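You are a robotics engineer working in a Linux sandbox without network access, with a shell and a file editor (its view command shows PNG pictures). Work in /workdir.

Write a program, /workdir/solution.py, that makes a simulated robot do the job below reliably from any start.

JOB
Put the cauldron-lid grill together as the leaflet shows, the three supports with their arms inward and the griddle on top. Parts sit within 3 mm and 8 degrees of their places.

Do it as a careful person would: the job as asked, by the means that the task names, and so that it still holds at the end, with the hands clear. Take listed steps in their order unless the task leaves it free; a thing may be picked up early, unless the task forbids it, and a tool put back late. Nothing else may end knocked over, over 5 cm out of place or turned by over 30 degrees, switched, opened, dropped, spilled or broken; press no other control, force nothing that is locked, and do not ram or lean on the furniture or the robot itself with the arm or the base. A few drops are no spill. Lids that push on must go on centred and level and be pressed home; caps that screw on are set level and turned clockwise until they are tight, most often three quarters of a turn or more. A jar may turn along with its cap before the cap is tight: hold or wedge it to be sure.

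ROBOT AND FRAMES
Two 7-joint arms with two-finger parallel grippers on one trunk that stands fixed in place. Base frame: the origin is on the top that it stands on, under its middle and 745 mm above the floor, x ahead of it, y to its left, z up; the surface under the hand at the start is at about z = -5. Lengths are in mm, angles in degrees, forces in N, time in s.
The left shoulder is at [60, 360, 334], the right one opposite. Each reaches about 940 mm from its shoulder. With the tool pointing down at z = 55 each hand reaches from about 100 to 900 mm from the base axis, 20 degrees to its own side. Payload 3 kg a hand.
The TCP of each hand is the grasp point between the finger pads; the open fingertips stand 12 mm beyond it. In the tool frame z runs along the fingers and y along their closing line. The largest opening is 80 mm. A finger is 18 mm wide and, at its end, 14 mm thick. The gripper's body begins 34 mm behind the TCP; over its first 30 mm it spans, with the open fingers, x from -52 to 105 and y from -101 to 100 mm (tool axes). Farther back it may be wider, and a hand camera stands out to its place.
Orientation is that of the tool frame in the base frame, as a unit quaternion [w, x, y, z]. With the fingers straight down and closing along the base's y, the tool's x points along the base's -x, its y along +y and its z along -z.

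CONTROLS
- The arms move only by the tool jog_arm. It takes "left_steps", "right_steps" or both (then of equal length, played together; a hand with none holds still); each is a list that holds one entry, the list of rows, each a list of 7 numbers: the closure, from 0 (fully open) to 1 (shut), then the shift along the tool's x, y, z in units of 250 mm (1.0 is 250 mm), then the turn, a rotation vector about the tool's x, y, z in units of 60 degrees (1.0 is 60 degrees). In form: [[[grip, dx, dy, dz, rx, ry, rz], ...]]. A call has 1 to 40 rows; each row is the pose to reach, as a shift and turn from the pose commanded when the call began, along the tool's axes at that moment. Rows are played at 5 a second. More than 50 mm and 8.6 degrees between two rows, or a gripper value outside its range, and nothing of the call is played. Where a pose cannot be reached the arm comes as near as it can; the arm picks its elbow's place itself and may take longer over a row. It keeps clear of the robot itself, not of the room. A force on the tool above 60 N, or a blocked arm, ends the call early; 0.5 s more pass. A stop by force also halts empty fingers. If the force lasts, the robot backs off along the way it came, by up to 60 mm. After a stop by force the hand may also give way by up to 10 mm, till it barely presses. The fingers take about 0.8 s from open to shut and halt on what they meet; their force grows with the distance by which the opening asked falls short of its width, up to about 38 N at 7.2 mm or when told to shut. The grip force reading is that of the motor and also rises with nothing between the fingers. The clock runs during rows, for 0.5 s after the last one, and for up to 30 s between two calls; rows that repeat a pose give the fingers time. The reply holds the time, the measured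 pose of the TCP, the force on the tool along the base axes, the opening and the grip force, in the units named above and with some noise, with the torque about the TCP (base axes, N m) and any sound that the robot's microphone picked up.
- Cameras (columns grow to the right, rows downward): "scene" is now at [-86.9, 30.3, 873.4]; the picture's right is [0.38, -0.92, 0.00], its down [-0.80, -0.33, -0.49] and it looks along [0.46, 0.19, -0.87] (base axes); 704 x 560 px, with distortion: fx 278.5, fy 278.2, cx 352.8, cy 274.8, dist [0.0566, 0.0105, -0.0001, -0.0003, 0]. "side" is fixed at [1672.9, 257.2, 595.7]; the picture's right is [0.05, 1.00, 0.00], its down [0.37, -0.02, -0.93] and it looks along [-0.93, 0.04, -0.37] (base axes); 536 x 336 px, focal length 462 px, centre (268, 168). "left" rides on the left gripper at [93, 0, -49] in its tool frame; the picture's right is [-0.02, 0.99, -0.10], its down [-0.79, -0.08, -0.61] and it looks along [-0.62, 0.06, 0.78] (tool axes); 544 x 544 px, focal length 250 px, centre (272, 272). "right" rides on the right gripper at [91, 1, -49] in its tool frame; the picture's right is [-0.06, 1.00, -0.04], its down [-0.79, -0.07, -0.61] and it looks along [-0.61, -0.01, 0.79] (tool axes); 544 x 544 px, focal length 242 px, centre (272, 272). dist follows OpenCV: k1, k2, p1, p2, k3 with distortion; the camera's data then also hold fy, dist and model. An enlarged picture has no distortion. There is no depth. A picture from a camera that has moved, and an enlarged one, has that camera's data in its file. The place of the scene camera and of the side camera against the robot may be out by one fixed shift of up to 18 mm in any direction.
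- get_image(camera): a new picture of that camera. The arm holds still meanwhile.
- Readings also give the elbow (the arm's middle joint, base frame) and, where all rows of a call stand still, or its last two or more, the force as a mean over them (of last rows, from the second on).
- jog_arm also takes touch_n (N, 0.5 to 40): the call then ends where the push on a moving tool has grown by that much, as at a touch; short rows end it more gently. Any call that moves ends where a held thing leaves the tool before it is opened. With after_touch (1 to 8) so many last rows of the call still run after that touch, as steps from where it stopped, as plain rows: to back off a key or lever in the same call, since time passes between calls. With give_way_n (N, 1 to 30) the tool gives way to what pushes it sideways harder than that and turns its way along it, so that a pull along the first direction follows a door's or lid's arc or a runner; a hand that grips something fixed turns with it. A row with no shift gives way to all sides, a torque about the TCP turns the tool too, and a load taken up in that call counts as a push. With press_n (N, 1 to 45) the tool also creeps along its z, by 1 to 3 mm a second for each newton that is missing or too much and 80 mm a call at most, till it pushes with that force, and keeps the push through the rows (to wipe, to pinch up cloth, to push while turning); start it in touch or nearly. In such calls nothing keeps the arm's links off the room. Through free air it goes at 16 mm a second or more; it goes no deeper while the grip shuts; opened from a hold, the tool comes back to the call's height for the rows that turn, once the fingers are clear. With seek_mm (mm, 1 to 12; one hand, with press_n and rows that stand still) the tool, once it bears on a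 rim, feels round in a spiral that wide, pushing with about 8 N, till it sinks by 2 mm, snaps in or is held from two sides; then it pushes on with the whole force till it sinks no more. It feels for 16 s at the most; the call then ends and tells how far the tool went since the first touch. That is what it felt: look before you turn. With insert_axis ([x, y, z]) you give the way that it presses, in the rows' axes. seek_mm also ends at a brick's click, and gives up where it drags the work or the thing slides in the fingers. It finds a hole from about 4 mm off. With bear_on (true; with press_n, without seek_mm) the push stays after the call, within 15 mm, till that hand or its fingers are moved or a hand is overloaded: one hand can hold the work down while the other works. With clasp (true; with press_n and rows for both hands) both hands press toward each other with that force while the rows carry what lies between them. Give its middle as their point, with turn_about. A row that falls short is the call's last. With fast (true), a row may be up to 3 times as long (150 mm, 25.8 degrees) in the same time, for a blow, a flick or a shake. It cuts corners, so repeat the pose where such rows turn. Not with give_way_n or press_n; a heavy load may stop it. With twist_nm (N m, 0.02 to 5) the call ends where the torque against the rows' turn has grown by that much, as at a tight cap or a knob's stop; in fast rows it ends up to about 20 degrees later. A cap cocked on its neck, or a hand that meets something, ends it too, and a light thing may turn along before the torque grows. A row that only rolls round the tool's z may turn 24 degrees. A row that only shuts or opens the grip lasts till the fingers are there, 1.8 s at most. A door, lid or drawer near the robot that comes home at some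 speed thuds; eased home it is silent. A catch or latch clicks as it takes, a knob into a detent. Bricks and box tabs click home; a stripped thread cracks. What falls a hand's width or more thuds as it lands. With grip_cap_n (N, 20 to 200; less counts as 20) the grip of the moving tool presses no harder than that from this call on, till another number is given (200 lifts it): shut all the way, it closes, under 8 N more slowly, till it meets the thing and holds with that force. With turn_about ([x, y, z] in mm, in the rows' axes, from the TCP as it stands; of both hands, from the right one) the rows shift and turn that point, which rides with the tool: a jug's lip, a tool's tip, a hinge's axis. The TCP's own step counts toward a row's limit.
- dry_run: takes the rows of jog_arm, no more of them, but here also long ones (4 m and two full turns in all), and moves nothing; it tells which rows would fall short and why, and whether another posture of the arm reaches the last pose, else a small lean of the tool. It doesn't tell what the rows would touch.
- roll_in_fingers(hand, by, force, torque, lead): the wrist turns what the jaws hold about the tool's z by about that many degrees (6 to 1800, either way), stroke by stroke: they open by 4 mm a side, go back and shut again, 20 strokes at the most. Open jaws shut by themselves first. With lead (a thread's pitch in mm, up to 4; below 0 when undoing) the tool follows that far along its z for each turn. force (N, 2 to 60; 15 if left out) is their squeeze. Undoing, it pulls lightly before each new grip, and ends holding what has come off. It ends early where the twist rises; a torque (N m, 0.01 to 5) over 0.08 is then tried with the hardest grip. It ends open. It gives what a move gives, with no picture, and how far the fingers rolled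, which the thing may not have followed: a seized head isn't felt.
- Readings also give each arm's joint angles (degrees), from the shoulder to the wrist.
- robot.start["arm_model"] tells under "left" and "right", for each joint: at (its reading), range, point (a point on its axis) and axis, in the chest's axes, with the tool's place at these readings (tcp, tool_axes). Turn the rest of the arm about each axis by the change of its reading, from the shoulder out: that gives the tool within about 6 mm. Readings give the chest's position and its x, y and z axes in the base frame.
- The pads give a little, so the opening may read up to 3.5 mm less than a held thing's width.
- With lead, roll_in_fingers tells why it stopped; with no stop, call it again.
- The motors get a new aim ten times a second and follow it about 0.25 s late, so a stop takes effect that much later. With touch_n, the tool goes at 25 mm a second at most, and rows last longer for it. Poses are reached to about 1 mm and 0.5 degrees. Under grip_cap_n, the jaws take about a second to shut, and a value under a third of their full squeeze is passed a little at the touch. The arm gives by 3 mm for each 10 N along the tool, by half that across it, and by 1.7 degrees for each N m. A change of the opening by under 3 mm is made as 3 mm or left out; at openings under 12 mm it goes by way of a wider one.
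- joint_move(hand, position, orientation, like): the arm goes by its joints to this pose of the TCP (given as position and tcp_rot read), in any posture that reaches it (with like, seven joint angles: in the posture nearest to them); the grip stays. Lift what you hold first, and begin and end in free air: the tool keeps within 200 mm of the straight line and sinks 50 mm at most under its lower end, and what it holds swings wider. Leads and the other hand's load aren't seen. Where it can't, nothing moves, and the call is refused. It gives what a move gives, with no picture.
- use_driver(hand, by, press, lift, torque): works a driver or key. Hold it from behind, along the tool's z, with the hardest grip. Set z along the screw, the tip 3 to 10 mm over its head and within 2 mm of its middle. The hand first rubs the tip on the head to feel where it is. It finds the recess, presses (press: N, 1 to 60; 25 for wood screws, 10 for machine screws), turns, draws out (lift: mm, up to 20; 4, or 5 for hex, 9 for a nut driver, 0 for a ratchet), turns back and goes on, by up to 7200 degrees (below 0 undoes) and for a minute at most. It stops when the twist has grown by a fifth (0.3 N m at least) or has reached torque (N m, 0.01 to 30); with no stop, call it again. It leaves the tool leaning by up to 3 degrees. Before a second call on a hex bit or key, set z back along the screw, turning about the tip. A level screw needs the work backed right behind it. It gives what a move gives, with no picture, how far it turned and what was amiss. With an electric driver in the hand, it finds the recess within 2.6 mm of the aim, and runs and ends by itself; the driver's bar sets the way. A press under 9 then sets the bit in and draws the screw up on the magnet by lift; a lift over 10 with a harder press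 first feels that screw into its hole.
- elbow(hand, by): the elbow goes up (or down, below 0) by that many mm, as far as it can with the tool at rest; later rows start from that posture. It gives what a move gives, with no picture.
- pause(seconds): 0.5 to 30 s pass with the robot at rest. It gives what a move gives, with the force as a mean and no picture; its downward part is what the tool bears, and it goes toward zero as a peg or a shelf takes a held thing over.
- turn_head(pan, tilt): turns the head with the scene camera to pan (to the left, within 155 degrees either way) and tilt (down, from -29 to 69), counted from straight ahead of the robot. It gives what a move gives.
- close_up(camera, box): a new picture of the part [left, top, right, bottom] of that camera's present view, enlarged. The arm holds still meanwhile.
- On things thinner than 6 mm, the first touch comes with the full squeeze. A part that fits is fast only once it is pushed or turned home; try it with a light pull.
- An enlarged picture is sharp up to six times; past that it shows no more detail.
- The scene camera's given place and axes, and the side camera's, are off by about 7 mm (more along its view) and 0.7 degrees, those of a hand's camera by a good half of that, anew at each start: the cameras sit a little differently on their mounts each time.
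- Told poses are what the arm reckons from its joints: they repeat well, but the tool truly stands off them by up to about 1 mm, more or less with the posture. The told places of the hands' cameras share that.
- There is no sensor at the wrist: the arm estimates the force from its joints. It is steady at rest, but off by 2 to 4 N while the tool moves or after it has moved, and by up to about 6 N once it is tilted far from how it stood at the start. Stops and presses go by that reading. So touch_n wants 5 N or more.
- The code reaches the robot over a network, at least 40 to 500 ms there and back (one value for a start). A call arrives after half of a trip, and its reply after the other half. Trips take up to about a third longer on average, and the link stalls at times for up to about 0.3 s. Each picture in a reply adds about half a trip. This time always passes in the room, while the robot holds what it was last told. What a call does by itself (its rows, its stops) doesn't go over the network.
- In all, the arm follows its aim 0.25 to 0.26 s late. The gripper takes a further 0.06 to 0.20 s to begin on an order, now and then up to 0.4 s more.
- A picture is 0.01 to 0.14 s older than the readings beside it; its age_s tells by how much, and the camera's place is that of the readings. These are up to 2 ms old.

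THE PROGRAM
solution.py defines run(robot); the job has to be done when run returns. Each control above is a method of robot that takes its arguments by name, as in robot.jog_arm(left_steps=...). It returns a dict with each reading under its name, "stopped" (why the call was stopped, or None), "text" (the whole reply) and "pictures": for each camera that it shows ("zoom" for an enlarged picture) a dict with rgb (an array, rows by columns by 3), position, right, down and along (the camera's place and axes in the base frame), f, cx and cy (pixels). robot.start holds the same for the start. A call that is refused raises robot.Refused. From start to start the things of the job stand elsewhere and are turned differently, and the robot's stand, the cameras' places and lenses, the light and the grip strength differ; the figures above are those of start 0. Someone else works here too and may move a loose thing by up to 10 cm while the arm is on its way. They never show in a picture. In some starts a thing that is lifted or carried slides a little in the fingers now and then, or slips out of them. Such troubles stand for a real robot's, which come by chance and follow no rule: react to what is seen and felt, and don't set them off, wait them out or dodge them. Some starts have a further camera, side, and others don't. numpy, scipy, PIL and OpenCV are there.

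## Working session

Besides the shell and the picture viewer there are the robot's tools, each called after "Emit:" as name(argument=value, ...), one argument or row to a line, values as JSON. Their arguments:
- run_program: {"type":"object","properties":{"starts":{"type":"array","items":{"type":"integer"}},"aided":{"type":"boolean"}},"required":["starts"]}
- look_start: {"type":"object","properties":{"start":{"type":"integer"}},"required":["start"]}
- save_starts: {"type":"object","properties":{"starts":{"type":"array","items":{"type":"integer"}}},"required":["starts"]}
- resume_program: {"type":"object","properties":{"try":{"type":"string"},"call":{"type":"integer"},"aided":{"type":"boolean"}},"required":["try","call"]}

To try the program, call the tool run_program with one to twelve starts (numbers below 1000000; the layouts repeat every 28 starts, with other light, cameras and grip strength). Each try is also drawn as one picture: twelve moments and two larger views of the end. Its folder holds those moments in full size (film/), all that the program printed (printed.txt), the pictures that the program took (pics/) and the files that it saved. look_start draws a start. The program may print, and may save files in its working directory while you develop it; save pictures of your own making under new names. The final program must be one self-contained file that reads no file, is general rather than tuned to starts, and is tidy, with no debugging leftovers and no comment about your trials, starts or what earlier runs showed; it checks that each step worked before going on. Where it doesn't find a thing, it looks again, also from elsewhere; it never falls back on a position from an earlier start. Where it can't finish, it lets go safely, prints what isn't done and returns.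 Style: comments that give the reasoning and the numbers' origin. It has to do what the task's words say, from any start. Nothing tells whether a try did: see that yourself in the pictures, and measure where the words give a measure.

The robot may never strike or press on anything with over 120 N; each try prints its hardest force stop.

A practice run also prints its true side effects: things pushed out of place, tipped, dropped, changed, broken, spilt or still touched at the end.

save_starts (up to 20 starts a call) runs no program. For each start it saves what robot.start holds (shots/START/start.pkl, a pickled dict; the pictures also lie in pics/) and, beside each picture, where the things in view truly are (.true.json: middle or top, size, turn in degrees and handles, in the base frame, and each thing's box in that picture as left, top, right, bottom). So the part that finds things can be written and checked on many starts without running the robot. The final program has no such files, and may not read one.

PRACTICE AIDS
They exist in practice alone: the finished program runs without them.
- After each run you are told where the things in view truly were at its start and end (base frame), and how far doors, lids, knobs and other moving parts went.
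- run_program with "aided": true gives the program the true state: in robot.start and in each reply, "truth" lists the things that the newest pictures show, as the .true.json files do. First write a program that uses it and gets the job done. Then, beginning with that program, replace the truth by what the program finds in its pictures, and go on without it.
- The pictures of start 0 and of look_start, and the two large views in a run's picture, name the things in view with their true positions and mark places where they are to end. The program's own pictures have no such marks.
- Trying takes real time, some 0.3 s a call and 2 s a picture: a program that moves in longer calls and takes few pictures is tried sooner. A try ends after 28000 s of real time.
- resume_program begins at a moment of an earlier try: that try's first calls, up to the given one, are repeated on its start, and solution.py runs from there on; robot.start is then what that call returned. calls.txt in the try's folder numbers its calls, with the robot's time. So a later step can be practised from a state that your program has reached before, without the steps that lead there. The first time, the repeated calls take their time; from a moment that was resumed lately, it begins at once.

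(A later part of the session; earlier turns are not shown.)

View /workdir/start0/pics/000_scene.png

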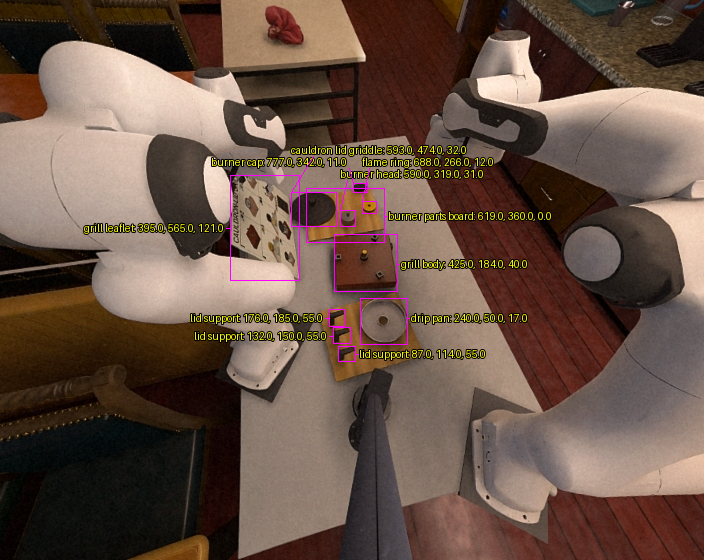

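```bash
cd /workdir && ls runs | tail -30 && grep -v '^$' runs/017_start2/printed.txt | cut -c1-190 | head -230
```

```text
011_start6
011_start7
011_start8
011_start9
012_start14
012_start17
012_start19
012_start20
012_start22
012_start25
013_start0
014_start0
015_start1
015_start12
015_start22
016_start0
016_start2
017_start0
017_start1
017_start10
017_start11
017_start2
017_start3
017_start4
017_start5
017_start6
017_start7
017_start8
017_start9
018_start11
[   0] STEP drip pan
[   1]     r n4 ->[ 562.2 -172.9  450. ] err [-0.2 -0.2  0.2] rot 0.1 gap 80.1 F [-0.  1.  0.]   
[   5]     l n2 ->[500.6 347.1 450. ] err [0.  0.1 0.3] rot 0.1 gap 80.1 F [-0. -3.  0.]   
[  88]     l n1 ->[444.8  30.5 349.6] err [-0.4  0.  -0.6] rot 0.4 gap 80.1 F [-0. -1.  2.]   
[  88]    travel left [ 39.  -8.   2. 125.   1.  63.   0.]
[  99]   fit calibrate [1] found 0.79 [ 0.    0.   -0.    0.03 -0.01  0.  ]
[ 102]     l n8 ->[499.8 -18.1 185.7] err [ 0.9  1.1 -0.1] rot 0.2 gap 80.1 F [-1. -1. -1.]   
[ 117]   fit calibrate [2] found 0.74 [-0.   -0.   -0.01  0.01 -0.01  0.  ]
[ 121]     l n21 ->[470.1 -40.2 268.7] err [-0.1 -0.3 -0.4] rot 0.2 gap 80.1 F [ 1. -0.  0.]   
[ 135]   fit calibrate [3] found 0.76 [-0.01  0.    0.   -0.01 -0.04 -0.  ]
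[ 138]     l n5 ->[491.6 -15.  177.3] err [ 0.3  0.8 -0.2] rot 0.4 gap 80.1 F [-1. -0.  1.]   
[ 151]   fit calibrate [4] found 0.81 [-0.    0.    0.   -0.01 -0.01  0.  ]
[ 155]     l n21 ->[503.2  -7.9 188.2] err [-0.2 -0.3  0.3] rot 0.3 gap 80.1 F [ 1. -2. -0.]   
[ 168]   fit calibrate [5] found 0.78 [ 0.    0.01  0.01 -0.02  0.01  0.  ]
[ 168] calibrated left [ 0.3  -2.41  3.06] [-0.19 -0.32 -0.01] body [500.09 -12.73  48.76] [  -0.08   -0.05 -160.55] 1.0111
[ 171]     l n7 ->[502.9  -8.3 450. ] err [-1.2  1.4 -0.1] rot 0.2 gap 80.1 F [-2. -1.  1.]   
[ 181]    travel right [ 35. -10.   3. 128.   0.  63.  -1.]
[ 192]   fit calibrate [6] found 0.78 [ 0.01  0.01 -0.02  0.04  0.01  0.01]
[ 195]     r n8 ->[504.4 -11.6 188.7] err [ 0.8 -0.1  0.3] rot 0.3 gap 80.1 F [-1.  0.  0.]   
[ 212]   fit calibrate [7] found 0.77 [ 0.01 -0.01  0.    0.04  0.02  0.01]
[ 216]     r n21 ->[470.8  27.3 267.3] err [-0.2 -0.4  0.3] rot 0.5 gap 80.1 F [-1.  0. -1.]   
[ 233]   fit calibrate [8] found 0.81 [ 0.01 -0.    0.    0.    0.06  0.  ]
[ 236]     r n5 ->[495.6  -4.2 180.5] err [-0.1  0.6  0. ] rot 0.4 gap 80.1 F [-1. -0.  1.]   
[ 251]   fit calibrate [9] found 0.79 [ 0.    0.   -0.   -0.    0.03  0.  ]
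[ 255]     r n21 ->[489.7 -17.5 188.9] err [ 0.5  0.2 -0.3] rot 0.2 gap 80.1 F [-0.  2. -0.]   
[ 270]   fit calibrate [10] found 0.80 [ 0.    0.01 -0.01 -0.05  0.02  0.  ]
[ 270] calibrated right [-1.86  2.41  2.01] [ 0.1  -0.26 -0.32] body [499.45 -13.13  49.56] [  -0.15    0.07 -160.9 ] 1.0116
[ 270] STEP drip pan
[ 273]     r n7 ->[490.4 -17.4 450. ] err [-1.1 -0.7 -0.4] rot 0.1 gap 80.1 F [-1.  0.  0.]   
[ 302]   fit survey [11] found 0.69 [ 0.15 -0.01 -0.19 -0.06 -0.   -0.01]
[ 419]   find drip pan - 0.94 [241.1  -7.7   8.3] tilt 1; 0.39 [734.9 202.5   6.3] tilt 11;
[ 454]   find griddle - 0.81 [740.9 220.8   9. ] tilt 1; 0.32 [755.4 238.6   6.3] tilt 6;
[ 465]   find flame ring - 1.24 [870.  114.   -2.8] tilt 3; 0.35 [364.2 584.4   6.4] tilt 19;
[ 487]   find burner cap - 1.09 [757.3  28.8   6.9] tilt 2; 0.58 [708.8   5.7   3. ] tilt 15;
[ 545]   find lid support - 1.17 [278.2 182.9   9.7] tilt 4; 1.14 [221.1 181.2   9.4] tilt 4; 1.13 [164.  179.5   9.1] tilt 4; 0.62 [359.9 486.2   8.9] tilt 3;
[ 591]   find burner head - 0.95 [682.3   6.    7.1] tilt 1; 0.70 [737.5  28.3   7.6] tilt 1;
[ 591] survey 12 [('flame ring', 1.24), ('lid support', 1.17), ('lid support', 1.14), ('lid support', 1.13), ('burner cap', 1.09), ('burner head', 0.95), ('drip pan', 0.94), ('griddle', 0.81
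[ 611]  plan drip pan left cost 8.5 width 37.2 pitch -0 yaw -60 seat [0. 0. 0.] [   0.   -0. -165.]
[ 614]     l n5 ->[240.8  -7.8 175.3] err [ 0.6 -0.9  0.3] rot 0.4 gap 80.1 F [-1. -1.  2.]   
[ 614]    travel left [ 60.  -7.   4. 154.  -0.  33.   4.]
[ 616]   find drip pan 13 1.27 [242.   -8.2   7.6] tilt 0; 0.21 [236.5  10.8   2.6] tilt 5;
[ 618]  plan drip pan left cost 7.2 width 37.2 pitch -0 yaw -60 seat [-0.  0.  0.] [ -0.   0. 180.]
[ 619]     l n2 ->[242.   -8.2 174.7] err [ 0.3 -0.7  0.4] rot 0.4 gap 54.9 F [-2. -2.  1.]   
[ 620]     l n4 ->[242.   -8.2  84.7] err [-0.7  0.7 -0.4] rot 0.3 gap 54.9 F [ 0. -2.  2.]   
[ 621]   find drip pan 14 1.18 [242.   -8.2   7.4] tilt 0;
[ 622]     l n1 ->[242.   -8.1  69.4] err [ 0.1 -0.2  1.1] rot 0.2 gap 54.9 F [-1. -1.  2.]   
[ 624]     l n10 ->[242.   -8.1  24.4] err [0.5 0.5 0.1] rot 0.4 gap 54.9 F [-1. -1.  1.] {'touch_n': 7}  
[ 625]     l n1 ->[242.5  -7.6  24.5] err [ 0.1 -0.1 -0.7] rot 0.0 gap 36.3 F [0. 1. 4.]   
[ 627]     l n5 ->[242.6  -7.7  48.8] err [-0.9  0.3  0.1] rot 0.0 gap 36.3 F [ 1.  0. -0.]   
[ 629]     l n6 ->[241.7  -7.4 152.5] err [-0.4  0.3  0.2] rot 0.0 gap 36.3 F [ 1. -1.  0.]   
[ 630]   held drip pan 15 first 0.82 best 0.82 [-0.07  0.08 -0.49] [-0.15 -0.2  -0.  ]
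[ 631]     l n1 ->[241.4  -7.1 152.5] err [ 0.1 -0.2 -0. ] rot 0.1 gap 36.3 F [ 1. -1.  0.]   
[ 634]     l n11 ->[499.4 -13.1 152.5] err [ 0.1 -0.4  0.4] rot 0.2 gap 36.3 F [-0. -2. -1.]   
[ 635]     l n3 ->[537.2 -46.4 202.9] err [0.2 0.1 0.6] rot 0.0 gap 36.3 F [-2.  0. -0.]   
[ 636]   held drip pan 16 first 0.82 best 0.82 [ 0.   -0.02  0.  ] [0.01 0.01 0.  ]
[ 637]   fit sight_body [17] found 0.76 [ 0.41  0.3  -1.09 -0.02 -0.01  0.32]
[ 638]     l n3 ->[499.8 -12.8 151.4] err [-0.2 -0.6  0.1] rot 0.1 gap 36.3 F [ 1. -2.  1.]   
[ 639]     l n2 ->[499.8 -12.8 123.8] err [-0.   0.6 -0.5] rot 0.1 gap 36.3 F [-0. -1.  0.]   
[ 640]   held drip pan 18 first 0.83 best 0.83 [0.   0.02 0.01] [ 0.02 -0.    0.  ]
[ 641]     l n2 ->[499.8 -12.9 111.8] err [ 0.5 -0.2  0.4] rot 0.1 gap 36.3 F [-1. -0.  1.]   
[ 642]     l n1 ->[499.8 -12.9 107.8] err [ 0.2 -0.   0.7] rot 0.1 gap 36.3 F [-0. -1.  1.]   
[ 643]     l n1 ->[499.8 -12.9 105.8] err [ 0.2  0.2 -0.8] rot 0.1 gap 36.3 F [ 0. -1.  1.]   
[ 644]     l n4 ->[499.8 -12.9  99.8] err [-0.2  0.3  0.4] rot 0.1 gap 36.3 F [-0.  0. -1.] {'touch_n': 7}  
[ 648]     l n15 ->[499.8 -12.9  64.5] err [ 0.4 -0.4  1.5] rot 0.2 gap 36.0 F [-2. -0.  3.] {'touch_n': 7}  
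[ 650]     l n1 ->[500.2 -13.3  66. ] err [-0.7 -0.4 -0.2] rot 0.5 gap 54.9 F [-2. -3.  4.]   
[ 651]     l n4 ->[499.5 -13.7 110.8] err [ 0.1  0.3 -1.1] rot 0.2 gap 55.2 F [ 1. -0. -1.]   
[ 652]     l n4 ->[499.6 -13.4 184.7] err [ 0.5 -0.1 -0.4] rot 0.1 gap 80.1 F [-2. -1.  1.]   
[ 653]   fit verify [19] found 0.81 [ 0.73  0.95  0.96 -0.05 -0.18  0.  ]
[ 653] STEP burner head
[ 655]  plan burner head left cost 7.3 width 56.2 pitch -0 yaw -30 seat [ 0.    0.   16.79] [ -0.   0. 150.]
[ 656]     l n5 ->[499.9 -13.4 350. ] err [-1.   0.1  0.8] rot 0.1 gap 80.1 F [ 1. -1. -2.]   
[ 658]     l n5 ->[682.8   5.8 182.4] err [ 0.1 -0.9  0.5] rot 0.2 gap 80.1 F [-1. -1.  2.]   
[ 658]    travel left [29. 39.  0. 83. -0. 59. -0.]
[ 660]   find burner head 20 0.83 [684.7   6.9   2.2] tilt 1; 0.22 [686.9  35.8   0.9] tilt 11;
[ 661]  plan burner head left cost 7.7 width 56.2 pitch -0 yaw -30 seat [ 0.    0.   16.79] [ -0.   0. 150.]
[ 662]     l n2 ->[684.7   6.3 177.5] err [-0.2  0.2  0.3] rot 0.6 gap 74.1 F [ 1. -1.  2.]   
[ 663]     l n4 ->[684.7   6.3  87.5] err [ 0.3 -0.5 -0.4] rot 0.2 gap 74.1 F [ 0.  0. -0.]   
[ 664]   find burner head 21 1.05 [682.8   7.1   6.8] tilt 1;
[ 665]     l n1 ->[683.   7.  77.] err [ 0.1  0.1 -0.2] rot 0.0 gap 74.1 F [-2. -2.  1.]   
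[ 667]     l n9 ->[683.   7.  32.] err [-0.2  0.4  0.4] rot 0.0 gap 74.1 F [0. 0. 2.] {'touch_n': 7}  
[ 669]     l n1 ->[682.8   7.4  32.4] err [0. 0. 0.] rot 0.0 gap 55.2 F [0. 0. 2.]   
[ 670]     l n5 ->[682.8   7.4  57.4] err [-0.2 -0.4  0.2] rot 0.0 gap 55.2 F [ 0. -1. -2.]   
[ 672]     l n6 ->[682.6   7.  161.8] err [ 0.3  0.4 -0.8] rot 0.0 gap 55.2 F [ 1.  0. -1.]   
[ 673]   held burner head 22 first 0.67 best 0.67 [-0.44  0.02  0.22] [-0.06  0.36  0.  ]
[ 673]     l n1 ->[682.8   7.4 161.4] err [0.2 0.2 0.5] rot 0.0 gap 55.2 F [ 1.  0. -0.]   
[ 676]     l n8 ->[499.6 -12.6 161.4] err [-0.3 -1.   0.3] rot 0.1 gap 55.2 F [ 0. -0. -1.]   
[ 677]     l n1 ->[499.3 -13.6 161.7] err [ 0.3  0.  -0.1] rot 0.1 gap 55.2 F [ 0. -0. -1.]   
[ 678]   held burner head 23 first 0.70 best 0.70 [ 0.05  0.   -0.07] [-0.03  0.06  0.  ]
[ 678]   fit sight_body [24] found 0.75 [ 0.36  0.27  0.17 -0.05 -0.07  0.02]
[ 679]     l n1 ->[499.9 -12.3 161.5] err [-0.5  0.2  0.2] rot 0.1 gap 55.2 F [-0.  0. -1.]   
[ 680]     l n1 ->[499.9 -12.3 162.8] err [ 0.4  0.1 -0.5] rot 0.1 gap 55.2 F [ 0. -0. -2.]   
[ 681]   held burner head 25 first 0.69 best 0.69 [-0.02 -0.01  0.01] [-0.01 -0.    0.  ]
[ 682]   fit aim [26] found 0.85 [-0.29 -0.05  0.01  0.   -0.   -0.  ]
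[ 683]     l n6 ->[499.6 -12.3 120.8] err [ 0.6 -0.1  0.1] rot 0.1 gap 55.2 F [-1. -3. -1.]   
[ 684]     l n1 ->[499.6 -12.3 116.8] err [ 0.4 -0.1  0.7] rot 0.1 gap 55.2 F [-0. -1. -1.]   
[ 685]     l n1 ->[499.6 -12.3 114.8] err [-0.1  0.  -0.6] rot 0.1 gap 55.2 F [-1. -1. -0.]   
[ 686]     l n4 ->[499.6 -12.3 108.8] err [-0.3  0.   0.1] rot 0.1 gap 55.2 F [-2.  0. -2.] {'touch_n': 7}  
[ 688]     l n8 ->[499.6 -12.3  90.4] err [ 0.4 -0.1  0.5] rot 0.1 gap 55.2 F [1. 0. 1.] {'touch_n': 7}  
[ 689]     l n1 ->[500.  -12.4  90.9] err [0.  0.2 0. ] rot 0.5 gap 74.1 F [ 1. -0.  0.]   
[ 690]     l n4 ->[500.  -12.2 135.9] err [-0.3 -0.5 -0.2] rot 0.1 gap 74.1 F [-1.  0.  1.]   
[ 691]     l n4 ->[499.7 -12.7 210.7] err [ 0.  -0.1 -0.1] rot 0.1 gap 80.1 F [ 0. -2.  0.]   
[ 692]   fit verify [27] found 0.83 [ 0.33  0.22 -0.6   0.72  0.62 -0.  ]
[ 692] STEP flame ring
[ 693]  plan flame ring left cost 35.5 width 56.2 pitch 20 yaw 180 seat [-0.   -0.   48.45] [  0.   0. 135.]
[ 694]     l n4 ->[499.4 -12.6 350. ] err [-0.  -0.4  0.5] rot 0.4 gap 80.1 F [ 1. -0. -1.]   
[ 698]     l n5 ->[868.3 113.9 161.6] err [ 0.7  0.  -0.2] rot 0.2 gap 80.1 F [-1. -0.  1.]   
[ 698]    travel left [  18.   58.    0.   60.  -12.   41. -155.]
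[ 699]   find flame ring 28 1.31 [859.1 114.3   7.7] tilt 1;
[ 700]  plan flame ring left cost 26.4 width 56.2 pitch 20 yaw -180 seat [-0.   -0.   48.45] [  0.   0. 135.]
[ 701]     l n2 ->[858.3 114.3 172.2] err [-0.5  0.5 -0.1] rot 0.4 gap 74.1 F [-1. -2.  1.]   
[ 702]     l n4 ->[858.3 114.3  82.2] err [ 0.5 -0.1  1. ] rot 0.6 gap 74.1 F [ 0. -2.  2.]   
[ 703]   find flame ring 29 1.38 [859.6 114.4   7.4] tilt 0;
[ 704]     l n1 ->[858.6 114.4  66.9] err [ 0.2 -0.4 -0.2] rot 0.2 gap 74.1 F [-1. -1.  0.]   
[ 706]     l n9 ->[858.6 114.4  21.9] err [ 0.1 -0.5  0.6] rot 0.2 gap 74.1 F [-0. -1.  2.] {'touch_n': 7}  
[ 708]     l n1 ->[858.7 113.9  22.5] err [-0.4  0.5  0. ] rot 0.1 gap 54.3 F [ 2. -2.  3.]   
[ 710]     l n5 ->[858.3 114.4  47.5] err [-0.5  0.2 -0.8] rot 0.1 gap 54.3 F [-0. -0. -1.]   
[ 712]     l n6 ->[857.8 114.6 155.8] err [ 0.9 -0.7 -0.1] rot 0.1 gap 54.3 F [ 0. -3. -1.]   
[ 713]   held flame ring 30 first 0.92 best 0.92 [-0.43  0.02  0.31] [-0.08  0.22 -0.03]
[ 714]     l n1 ->[858.3 114.1 158. ] err [ 0.5 -0.1 -0.3] rot 0.2 gap 54.3 F [ 0. -2.  0.]   
[ 718]     l n15 ->[499.6 -12.2 158. ] err [-1.3  1.   0.4] rot 0.2 gap 54.3 F [-0. -1.  1.]   
[ 719]     l n1 ->[498.3 -11.2 158.4] err [0.2 0.  0.1] rot 0.0 gap 54.3 F [ 0. -1.  1.]   
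[ 719]   held flame ring 31 first 0.90 best 0.90 [ 0.05  0.02 -0.02] [0.02 0.04 0.01]
[ 720]   fit sight_body [32] found 0.82 [-0.18 -0.26  0.11  0.02  0.06  0.  ]
[ 721]     l n1 ->[499.5 -12.4 158. ] err [0.7 0.1 0.2] rot 0.4 gap 54.3 F [-0. -1. -0.]   
[ 722]     l n2 ->[499.5 -12.4 183. ] err [-0.7  0.3  0.2] rot 0.2 gap 54.3 F [-0. -1. -1.]   
[ 723]   held flame ring 33 first 0.89 best 0.89 [-0.04  0.02  0.03] [ 0.01 -0.03  0.  ]
[ 724]   fit aim [34] found 0.48 [ 0.1   0.03  0.03 -0.   -0.   -0.  ]
[ 726]     l n6 ->[499.6 -12.2 141.1] err [ 0.6 -0.8  0. ] rot 0.3 gap 54.3 F [0. 1. 2.]   
[ 727]     l n1 ->[499.6 -12.2 137.1] err [-0.2  0.4 -0.1] rot 0.5 gap 54.3 F [-0.  2.  1.]   
[ 728]     l n1 ->[499.6 -12.2 135.1] err [-0.2 -0.1 -0.2] rot 0.1 gap 54.3 F [-1. -2.  1.]   
[ 729]     l n4 ->[499.6 -12.2 129.1] err [-0.1 -0.8  0.5] rot 0.4 gap 54.3 F [1. 0. 0.] {'touch_n': 7}  
[ 733]     l n8 ->[499.6 -12.2 111.6] err [0.2 0.1 0.5] rot 0.2 gap 54.3 F [-1.  2.  1.] {'touch_n': 7}  
[ 734]     l n1 ->[499.8 -12.1 112.1] err [ 0.   0.3 -1.1] rot 0.0 gap 74.4 F [-0.  2.  0.]   
[ 735]     l n4 ->[499.8 -11.8 156. ] err [-0.3  0.8  0.6] rot 0.0 gap 74.4 F [-0. -0. -2.]   
[ 736]     l n4 ->[499.5 -11.  231.6] err [-0.1 -0.8  0.1] rot 0.0 gap 80.1 F [-2. -0.  0.]   
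[ 737]   fit verify [35] found 0.91 [ 0.01  0.33  0.71 -0.51  0.08  0.  ]
[ 737] STEP burner cap
[ 738]  plan burner cap left cost 5.7 width 59.7 pitch -0 yaw -180 seat [ 0.    0.   62.01] [  0.   0. 150.]
[ 739]     l n3 ->[499.3 -11.6 350. ] err [-0.1 -0.8 -0.2] rot 0.1 gap 80.1 F [-1. -1.  0.]   
[ 742]     l n5 ->[757.6  28.8 169.9] err [ 0.6 -0.3  0.1] rot 0.0 gap 80.1 F [0. 0. 0.]   
[ 742]    travel left [  25.   54.    1.   59.    0.   68. -155.]
[ 743]   find burner cap 36 1.24 [755.4  29.5   4.9] tilt 18;
[ 743]  plan burner cap left cost 17.6 width 59.7 pitch 20 yaw -173 seat [-0.   -0.   62.01] [  0.   0. 120.]
[ 744]     l n2 ->[758.8  30.2 169. ] err [ 0.2 -0.1  1.1] rot 0.6 gap 80.1 F [-1. -0.  1.]   
[ 745]     l n4 ->[758.8  30.2  79. ] err [ 0.1 -0.1 -0.8] rot 0.3 gap 80.1 F [-1. -1.  1.]   
[ 746]   find burner cap 37 1.41 [757.6  30.2   7.2] tilt 0;
[ 747]     l n3 ->[756.5  30.1  66.7] err [ 0.1 -0.7  0.8] rot 0.4 gap 80.1 F [ 0. -2.  1.]   
[ 748]     l n10 ->[756.5  30.1  21.7] err [-0.3  0.4  0.3] rot 0.2 gap 80.1 F [ 1. -1.  4.] {'touch_n': 7}  
[ 750]     l n1 ->[756.2  30.5  22. ] err [ 0.2 -0.4  0.3] rot 0.3 gap 59.1 F [ 2. -1.  3.]   
[ 752]     l n5 ->[756.4  30.1  47.3] err [ 0.   0.8 -1.8] rot 0.1 gap 59.1 F [ 1. -2. -2.]   
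[ 754]     l n6 ->[756.4  30.9 154.8] err [-0.2  0.2 -0.1] rot 0.0 gap 59.1 F [ 1. -2. -2.]   
[ 755]   held burner cap 38 first 0.82 best 0.82 [ 0.01 -0.03  0.5 ] [-0.26  0.2  -0.09]
[ 756]     l n1 ->[756.3  31.5 158.1] err [ 0.2 -0.3  0.2] rot 0.2 gap 59.1 F [ 1. -1. -1.]   
[ 760]     l n11 ->[499.1 -12.3 158.1] err [-0.6  0.   0.3] rot 0.4 gap 59.1 F [-1. -1. -1.]   
[ 760]     l n1 ->[498.5 -12.3 158.4] err [ 0.2  0.  -0.2] rot 0.2 gap 59.1 F [-1. -1. -1.]   
[ 761]   held burner cap 39 first 0.82 best 0.82 [-0.09 -0.14  0.09] [-0.22 -0.07 -0.08]
[ 762]   fit sight_body [40] found 0.82 [0.08 0.25 0.1  0.02 0.04 0.01]
[ 763]     l n1 ->[499.2 -12.2 158.3] err [ 0.6 -0.5  0.1] rot 0.2 gap 59.1 F [-0.  1. -2.]   
[ 764]     l n2 ->[499.2 -12.2 183.3] err [-0.9  0.9 -0.2] rot 0.3 gap 59.1 F [ 1. -1. -4.]   
[ 765]   held burner cap 41 first 0.83 best 0.83 [ 0.02  0.   -0.01] [-0.08  0.   -0.03]
[ 765]   fit aim [42] found 0.53 [-0.34  0.15  0.   -0.   -0.    0.  ]
[ 768]     l n6 ->[498.8 -11.9 141.3] err [ 0.3 -0.7  0.1] rot 0.3 gap 59.1 F [ 1. -1. -1.]   
[ 769]     l n1 ->[498.8 -11.9 137.3] err [0.4 1.  0.1] rot 0.3 gap 59.1 F [ 0.  0. -1.]   
[ 769]     l n1 ->[498.8 -11.9 135.3] err [-0.5 -0.8 -0. ] rot 0.4 gap 59.1 F [-1.  0. -2.]   
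[ 771]     l n4 ->[498.8 -11.9 129.3] err [-0.3  0.5 -0.6] rot 0.4 gap 59.1 F [ 0. -1. -1.] {'touch_n': 7}  
[ 773]     l n2 ->[498.8 -11.9 125.4] err [ 0.2 -0.4  0.5] rot 0.3 gap 59.1 F [ 0. -1. -1.] {'touch_n': 7}  
[ 774]     l n1 ->[499.  -12.3 125.9] err [-0.1 -0.1  0.1] rot 0.0 gap 78.0 F [-0. -1. -0.]   
[ 775]     l n4 ->[498.9 -12.4 171. ] err [-0.1  0.8 -0.3] rot 0.1 gap 78.0 F [ 0.  1. -0.]   
[ 776]     l n4 ->[498.8 -11.6 245.7] err [ 0.2 -0.3  0.2] rot 0.2 gap 78.0 F [-0. -0.  0.]   
[ 776]   fit verify [43] found 0.95 [-0.01 -0.75  0.21 -1.09 -1.37  0.  ]
[ 776] STEP lid support
[ 778]     l n6 ->[499.  -11.9 450. ] err [-1.6 -0.2 -0.2] rot 0.1 gap 78.0 F [ 0.  0. -0.]   
[ 785]  plan lid support right cost 23.8 width 12.4 pitch -0 yaw 93 seat [-79.72 -46.03   0.  ] [   0.   -0. -150.]
[ 788]     r n3 ->[280.4 178.  237.3] err [-0.9 -0.2  0.2] rot 0.5 gap 80.1 F [-2.  1.  1.]   
[ 788]    travel right [ 63.  11.   4. 120.   3.  47. -28.]
[ 790]   find lid support 44 1.32 [278.3 180.4  10.5] tilt 4; 0.68 [277.7 200.9  11.3] tilt 3; 0.62 [282.8 149.6   9.5] tilt 3;
[ 791]  plan lid support right cost 22.8 width 12.4 pitch -10 yaw 92 seat [-79.72 -46.03  -0.  ] [   0.    0. -150.]
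[ 791]     r n2 ->[280.4 175.5 238.2] err [ 0.9 -0.4 -0.4] rot 0.1 gap 29.7 F [-2.  0.  0.]   
[ 792]     r n4 ->[282.  172.2 148. ] err [-0.   0.2  0.4] rot 0.1 gap 29.7 F [-2.  2.  1.]   
[ 793]   find lid support 45 1.44 [280.7 180.1   9.9] tilt 3;
[ 794]     r n1 ->[282.3 172.8 132.5] err [ 0.2 -0.3 -0.9] rot 0.4 gap 29.7 F [-1.  1.  1.]   
[ 795]     r n9 ->[281.1 175.3  87.5] err [-0.5 -0.2  0.2] rot 0.3 gap 29.7 F [-1.  1.  1.] {'touch_n': 7}  
[ 797]     r n1 ->[280.6 175.1  87.7] err [0.4 0.4 0.5] rot 0.0 gap 12.6 F [-1.  2.  1.]   
[ 800]     r n5 ->[281.7 174.1 113.2] err [ 0.1  0.1 -0.4] rot 0.1 gap 12.6 F [-1.  2. -3.]   
[ 803]     r n6 ->[281.8 174.2 226.3] err [ 0.5 -0.3  0.4] rot 0.0 gap 12.6 F [-2.  1. -2.]   
[ 804]   held lid support 46 first 0.78 best 0.78 [ 0.75 -0.26  0.93] [-0.02 -0.75  0.13]
[ 805]     r n1 ->[281.8 174.  227. ] err [ 0.3  0.  -0.4] rot 0.1 gap 12.6 F [-2.  1. -2.]   
[ 810]     r n12 ->[560.   57.6 227.2] err [ 0.2  0.7 -0.6] rot 0.5 gap 12.6 F [-1.  1. -1.]   
[ 811]     r n1 ->[560.2  58.3 226.6] err [ 0.2 -0.2 -0.4] rot 0.8 gap 12.6 F [-1.  0. -1.]   
[ 812]   held lid support 47 first 0.73 best 0.73 [-0.12  0.    0.12] [ 0.01 -0.04  0.  ]
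[ 813]   fit sight_body [48] found 0.92 [-1.08 -0.12  0.42  0.02  0.01 -0.35]
[ 814]     r n1 ->[559.3  57.  227.7] err [-0.1  0.3  0.3] rot 0.6 gap 12.6 F [-2.  1. -2.]   
[ 816]     r n3 ->[559.3  57.  164.6] err [ 0.1 -0.4  0.3] rot 0.3 gap 12.6 F [-1.  1. -1.]   
[ 817]   held lid support 49 first 0.75 best 0.75 [-0.57 -0.04  0.15] [-0.02  0.5   0.03]
[ 818]   fit aim [50] found 0.87 [ 0.52  0.09  0.02  0.   -0.   -0.  ]
[ 819]     r n2 ->[559.4  56.6 152.7] err [ 0.  -0.2  0.4] rot 0.4 gap 12.6 F [-1.  1. -1.]   
[ 821]     r n1 ->[559.4  56.6 148.7] err [-0.2  0.1  0. ] rot 0.3 gap 12.6 F [-1.  2. -1.]   
[ 822]     r n1 ->[559.4  56.6 146.7] err [-0.1 -0.  -0.3] rot 0.3 gap 12.6 F [-2.  1.  0.]   
[ 826]     r n4 ->[559.4  56.6 140.7] err [-0.1 -0.1 -0.7] rot 0.4 gap 12.6 F [-4. -2.  0.] {'touch_n': 7}  
[ 831]     r n6 ->[559.4  56.6 127.7] err [-0.2  0.1  2.3] rot 0.4 gap 12.6 F [-4. -1.  3.] {'touch_n': 7}  
[ 834]     r n1 ->[559.4  56.6 127.7] err [-0.2  0.5  2.3] rot 0.5 gap 12.6 F [-2.  0. -1.] {'touch_n': 7} stopped in row 1 (right hand): TOUCH; the commanded pose now lies on the row's line
[ 836]     r n1 ->[559.2  57.1 130. ] err [-0.1 -0.1  0. ] rot 0.8 gap 29.7 F [-2.  1. -1.]   
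[ 837]     r n4 ->[559.1  57.  175. ] err [0.6 0.1 0.3] rot 0.0 gap 29.7 F [-1.  1. -0.]   
[ 838]     r n4 ->[559.7  57.1 250.3] err [0.  0.3 0. ] rot 0.2 gap 79.8 F [-1.  1. -1.]   
[ 839]   fit verify [51] found 0.52 [-0.22 -0.18  3.27 -0.33 -0.14  0.05]
[ 839] SETBACK the lid support doesn't sit right
the lid support doesn't sit right
[ 839]     r n1 ->[559.3  57.5 250.5] err [ 0.4 -0.1 -0.3] rot 0.2 gap 79.8 F [-1.  1. -1.]   
[ 839] STEP lid support
[ 840]  plan lid support right cost 1.6 width 12.4 pitch -0 yaw 49 seat [-79.72 -46.03   0.  ] [   0.   -0. -150.]
[ 841]     r n3 ->[559.7  57.4 350. ] err [ 0.  -0.2 -0.3] rot 0.0 gap 79.8 F [-2.  0.  0.]   
[ 842]     r n2 ->[559.6  57.2 280.3] err [ 0.3 -0.  -0.5] rot 0.1 gap 79.8 F [-2.  1.  0.]   
[ 842]    travel right [39. 20.  2. 98. -1. 61. -9.]
[ 844]   find lid support 52 1.29 [555.2  52.1  52.3] tilt 0; 0.66 [564.   63.3   9.1] tilt 3; 0.61 [578.8  81.5   8.8] tilt 3; 0.49 [540.9  35.3  53.4] tilt 1;
[ 844]  plan lid support right cost 1.3 width 12.4 pitch -0 yaw 49 seat [-79.72 -46.03   0.  ] [   0.   -0. -150.]
[ 845]     r n2 ->[555.   51.9 280.2] err [ 0.5 -0.2  0.5] rot 0.2 gap 30.3 F [-1.  1.  0.]   
[ 846]     r n4 ->[554.9  51.8 190.2] err [ 0.2 -0.9 -0.3] rot 0.3 gap 30.3 F [-2.  2.  2.]   
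[ 848]   find lid support 53 1.18 [555.9  52.3  52.6] tilt 1; 0.61 [557.5  57.    8.4] tilt 3;
[ 849]     r n1 ->[554.9  51.  175.5] err [0.4 0.3 0. ] rot 0.4 gap 30.3 F [0. 0. 2.]   
[ 850]     r n10 ->[555.   51.1 130.5] err [-0.6  0.2 -0.5] rot 0.4 gap 30.3 F [-1.  1.  1.] {'touch_n': 7}  
[ 852]     r n1 ->[554.4  51.3 130. ] err [0.4 0.  0.3] rot 0.3 gap 12.6 F [1. 2. 0.]   
[ 855]     r n5 ->[554.7  51.3 155.3] err [-0.1  0.2  0.5] rot 0.3 gap 12.6 F [-1.  2. -2.]   
[ 857]     r n4 ->[554.6  51.5 226.9] err [-0.9 -0.1 -0.1] rot 0.0 gap 12.6 F [-1.  2. -2.]   
[ 857]   held lid support 54 first 0.80 best 0.80 [-1.74 -0.29  1.03] [ 0.04 -2.75  0.13]
[ 858]     r n1 ->[553.7  51.3 227.4] err [ 0.1  0.1 -0.3] rot 0.1 gap 12.6 F [-1.  2. -2.]   
[ 860]     r n2 ->[558.2  55.8 227.7] err [ 0.  -0.4  0.5] rot 0.6 gap 12.6 F [-2.  1. -1.]   
[ 861]     r n1 ->[558.2  55.4 228.2] err [0.1 0.  0.1] rot 0.0 gap 12.6 F [-2.  1. -1.]   
[ 862]   held lid support 55 first 0.80 best 0.80 [-0.   -0.04 -0.  ] [-0.04  0.01  0.03]
[ 862]   fit sight_body [56] found 0.86 [ 0.29 -0.37  0.27  0.03 -0.01  0.02]
[ 864]     r n1 ->[558.4  55.4 228.1] err [ 0.4  0.6 -0.2] rot 0.6 gap 12.6 F [-1.  1. -0.]   
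```

```bash
cd /workdir && for s in 9 10; do grep -v '^$' runs/017_start$s/printed.txt | grep -B6 -A8 'left the tool' | cut -c1-260 | head -22; echo ----; done; grep -v '^$' runs/017_start7/printed.txt | grep -A14 'plan drip pan' | cut -c1-200 | head -30; echo; grep -v '^$' runs/016_start0/printed.txt | grep -B5 -A6 'held lid support' | cut -c1-200 | head -40
```

```text
[ 778]     r n4 ->[ 675.4 -275.1   74.7] err [ 0.5 -0.5  0.2] rot 0.2 gap 71.4 F [-0. -1. -0.]   
[ 779]   find burner cap 37 1.42 [ 675.  -274.9    2.1] tilt 1;
[ 779]     r n1 ->[ 675.1 -275.    60.1] err [ 0.2 -0.2 -0.5] rot 0.4 gap 71.4 F [-2. -1.  0.]   
[ 781]     r n9 ->[ 675.1 -275.    15.1] err [ 0.2 -0.6  0.3] rot 0.1 gap 71.4 F [-2. -0.  1.] {'touch_n': 7}  
[ 782]     r n1 ->[ 675.3 -275.6   15.4] err [0.1 0.1 0.2] rot 0.5 gap 52.4 F [-1.  0.  1.]   
[ 784]     r n5 ->[ 675.4 -275.5   40.6] err [-0.4  0.3 -0.4] rot 0.0 gap 52.4 F [-2. -1. -1.]   
[ 785]     r n5 ->[ 675.  -275.2  138. ] err [ -0.4  -0.4 -21.6] rot 0.2 gap 0.0 F [-2. -0.  0.]  stopped in row 4 (right hand): the held thing left the tool; the commanded pose is now the measured one 
[ 785] SETBACK the right hand did not arrive (stopped in row 4 (right hand): the held thing left the tool; the commanded pose is now the measured one)
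the right hand did not arrive (stopped in row 4 (right hand): the held thing left the tool; the commanded pose is now the measured one)
[ 786]     r n1 ->[ 674.6 -275.6  116.4] err [0.2 0.  0. ] rot 0.0 gap 80.2 F [-1. -0.  0.]   
[ 786] STEP burner cap
[ 788]  plan burner cap right cost 5.2 width 53.9 pitch -0 yaw -13 seat [ 0.    0.   55.98] [ 0.  0. 45.]
[ 789]     r n6 ->[ 674.8 -275.6  350. ] err [-0.8 -0.1 -0.1] rot 0.1 gap 80.2 F [-0. -1.  0.]   
[ 791]     r n5 ->[ 675.1 -275.   165.1] err [ 1.1 -0.   0.6] rot 0.5 gap 80.2 F [-1. -1.  0.]   
[ 791]    travel right [  8.  24.   0. 111.  -0.  45.  21.]
[ 792]   find burner cap 38 1.31 [ 676.9 -277.1   -0.5] tilt 17;
[ 793]  plan burner cap right cost 14.3 width 53.9 pitch 10 yaw -2 seat [ 0.    0.   55.98] [ 0. -0. 30.]
----
[ 760]     r n4 ->[ 668.4 -500.5   80.3] err [-0.3  0.3 -0.2] rot 0.3 gap 71.6 F [ 0.  0. -2.]   
[ 761]   find burner cap 37 1.43 [ 669.8 -500.8    7.3] tilt 1;
[ 762]     r n4 ->[ 671.  -500.8   66.8] err [ 0.3 -0.4  0.6] rot 0.4 gap 71.6 F [ 1. -0. -1.]   
[ 763]     r n10 ->[ 671.  -500.8   21.8] err [ 0.4 -0.3 -0.3] rot 0.3 gap 71.6 F [ 0. -1.  1.] {'touch_n': 7}  
[ 765]     r n1 ->[ 671.4 -501.1   21.5] err [-0.4 -0.2  0.3] rot 0.4 gap 52.5 F [ 1. -2. -1.]   
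[ 767]     r n5 ->[ 671.  -501.3   46.8] err [-0.2  0.6 -0.9] rot 0.1 gap 52.5 F [ 1. -1. -2.]   
[ 769]     r n5 ->[ 670.8 -500.7  145.2] err [-0.1 -0.1  0.4] rot 0.2 gap 18.2 F [ 1.  0. -0.]  stopped in row 5 (right hand): the held thing left the tool; the commanded pose is now the measured one 
[ 769] SETBACK the right hand did not arrive (stopped in row 5 (right hand): the held thing left the tool; the commanded pose is now the measured one)
the right hand did not arrive (stopped in row 5 (right hand): the held thing left the tool; the commanded pose is now the measured one)
[ 769]     r n1 ->[ 670.7 -500.8  145.6] err [ 0.   0.  -0.2] rot 0.0 gap 79.9 F [ 1.  0. -0.]   
[ 769] STEP burner cap
[ 771]  plan burner cap right cost 33.2 width 54.1 pitch 20 yaw -2 seat [ 0.   -0.   56.19] [-0.  0. 60.]
[ 772]     r n6 ->[ 670.7 -500.8  350. ] err [-0.2  0.3  0.9] rot 0.1 gap 79.9 F [ 1. -1. -1.]   
[ 773]     r n5 ->[ 671.  -500.8  171.8] err [ 1.2  0.5 -0.8] rot 0.3 gap 79.9 F [1. 1. 0.]   
[ 773]    travel right [-10.  36.  -2.  88.  -3.  76.  -9.]
[ 774]   find burner cap 38 0.98 [ 680.5 -526.     1.9] tilt 13;
[ 775]  plan burner cap right cost 27.5 width 54.1 pitch 20 yaw -29 seat [-0.   -0.   56.19] [-0.  0. 90.]
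----
[ 576]  plan drip pan left cost 11.3 width 34.6 pitch -0 yaw -75 seat [0. 0. 0.] [ 0. -0. 45.]
[ 580]     l n5 ->[ 181.4 -187.9  157.6] err [-0.2  0.   0.7] rot 0.5 gap 80.0 F [-2. -1.  0.]   
[ 580]    travel left [ 37.  20.  39. 127. -18.  35.  14.]
[ 591]   find drip pan 13 1.13 [ 176.7 -185.8    3.6] tilt 0; 0.12 [ 191.2 -203.9   -0.1] tilt 7;
[ 595]  plan drip pan left cost 9.5 width 34.6 pitch -0 yaw -75 seat [-0. -0.  0.] [-0. -0. 60.]
[ 596]     l n2 ->[ 176.6 -185.7  170.4] err [ 0.2 -0.  -0.4] rot 0.4 gap 53.0 F [-0. -1.  1.]   
[ 597]     l n4 ->[ 176.6 -185.7   80.4] err [-0.1  0.4  0. ] rot 0.3 gap 53.0 F [-1. -0. -0.]   
[ 603]   find drip pan 14 0.17 [ 185.6 -176.     0.7] tilt 11;
[ 603] SETBACK the drip pan is no longer where it was
the drip pan is no longer where it was
[ 604]     l n1 ->[ 176.8 -185.2   80.7] err [-0.3 -0.3  0.1] rot 0.1 gap 80.0 F [-2. -1. -0.]   
[ 604] STEP drip pan
[ 606]     l n10 ->[ 176.5 -185.5  450. ] err [-0.7  0.2 -0.6] rot 0.0 gap 80.0 F [-0. -1. -1.]   
[ 626]   fit survey [15] found 0.74 [ 0.05 -0.03 -0.08  0.03  0.02  0.  ]
[ 646]   find drip pan - 0.77 [ 196.4 -140.1    0.6] tilt 6; 0.39 [ 699.5 -320.     1. ] tilt 12;
[ 652]   find griddle - 0.83 [ 714.6 -310.4    1. ] tilt 2; 0.31 [ 730.2 -296.5   -2.5] tilt 4;
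[ 656]   find flame ring - 1.06 [ 658.4 -505.3   -8.4] tilt 2; 0.48 [760.9 200.2   2. ] tilt 1;
[ 659]   find burner cap - 1.35 [ 572.8 -464.4   -8. ] tilt 0; 0.55 [131.1 288.   -2.6] tilt 14;
[ 670]   find lid support - 1.14 [282.3 -46.    3.3] tilt 3; 1.13 [235.5 -20.1   3.3] tilt 3; 1.13 [188.8   5.6   3.1] tilt 3; 0.62 [789.6  67.4   2.8] tilt 3;
--
[ 706]  plan drip pan left cost 20.2 width 34.6 pitch -0 yaw 90 seat [ 0. -0.  0.] [ 0.  0. 60.]
[ 711]     l n5 ->[ 195.1 -139.   167.3] err [ 0.3 -0.1 -0.1] rot 0.3 gap 80.0 F [-2. -1.  1.]   
[ 711]    travel left [  74.    8.    1.  137.   -8.   30. -188.]
[ 713]   find drip pan 17 0.72 [ 196.1 -137.8    1.9] tilt 5;
[ 715]  plan drip pan left cost 14.2 width 34.6 pitch -0 yaw 105 seat [0. 0. 0.] [-0.  0. 60.]
[ 716]     l n4 ->[ 195.8 -139.2  168.6] err [ 0.2  0.1 -0.3] rot 0.2 gap 53.0 F [-1. -2.  1.]   
[ 717]     l n4 ->[ 195.8 -139.2   78.6] err [-0.7 -0.4  0.5] rot 0.2 gap 53.0 F [-2. -2.  2.]   
[ 720]   find drip pan 18 0.77 [ 195.8 -139.9    3.6] tilt 0;
[ 720]     l n1 ->[ 195.8 -139.9   65.4] err [-0.5 -0.2  0.7] rot 0.3 gap 53.0 F [-2. -1.  1.]   
[ 722]     l n10 ->[ 195.8 -139.9   20.4] err [ 0.1  0.4 -1.4] rot 0.4 gap 53.0 F [-1. -1.  2.] {'touch_n': 7}  
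```

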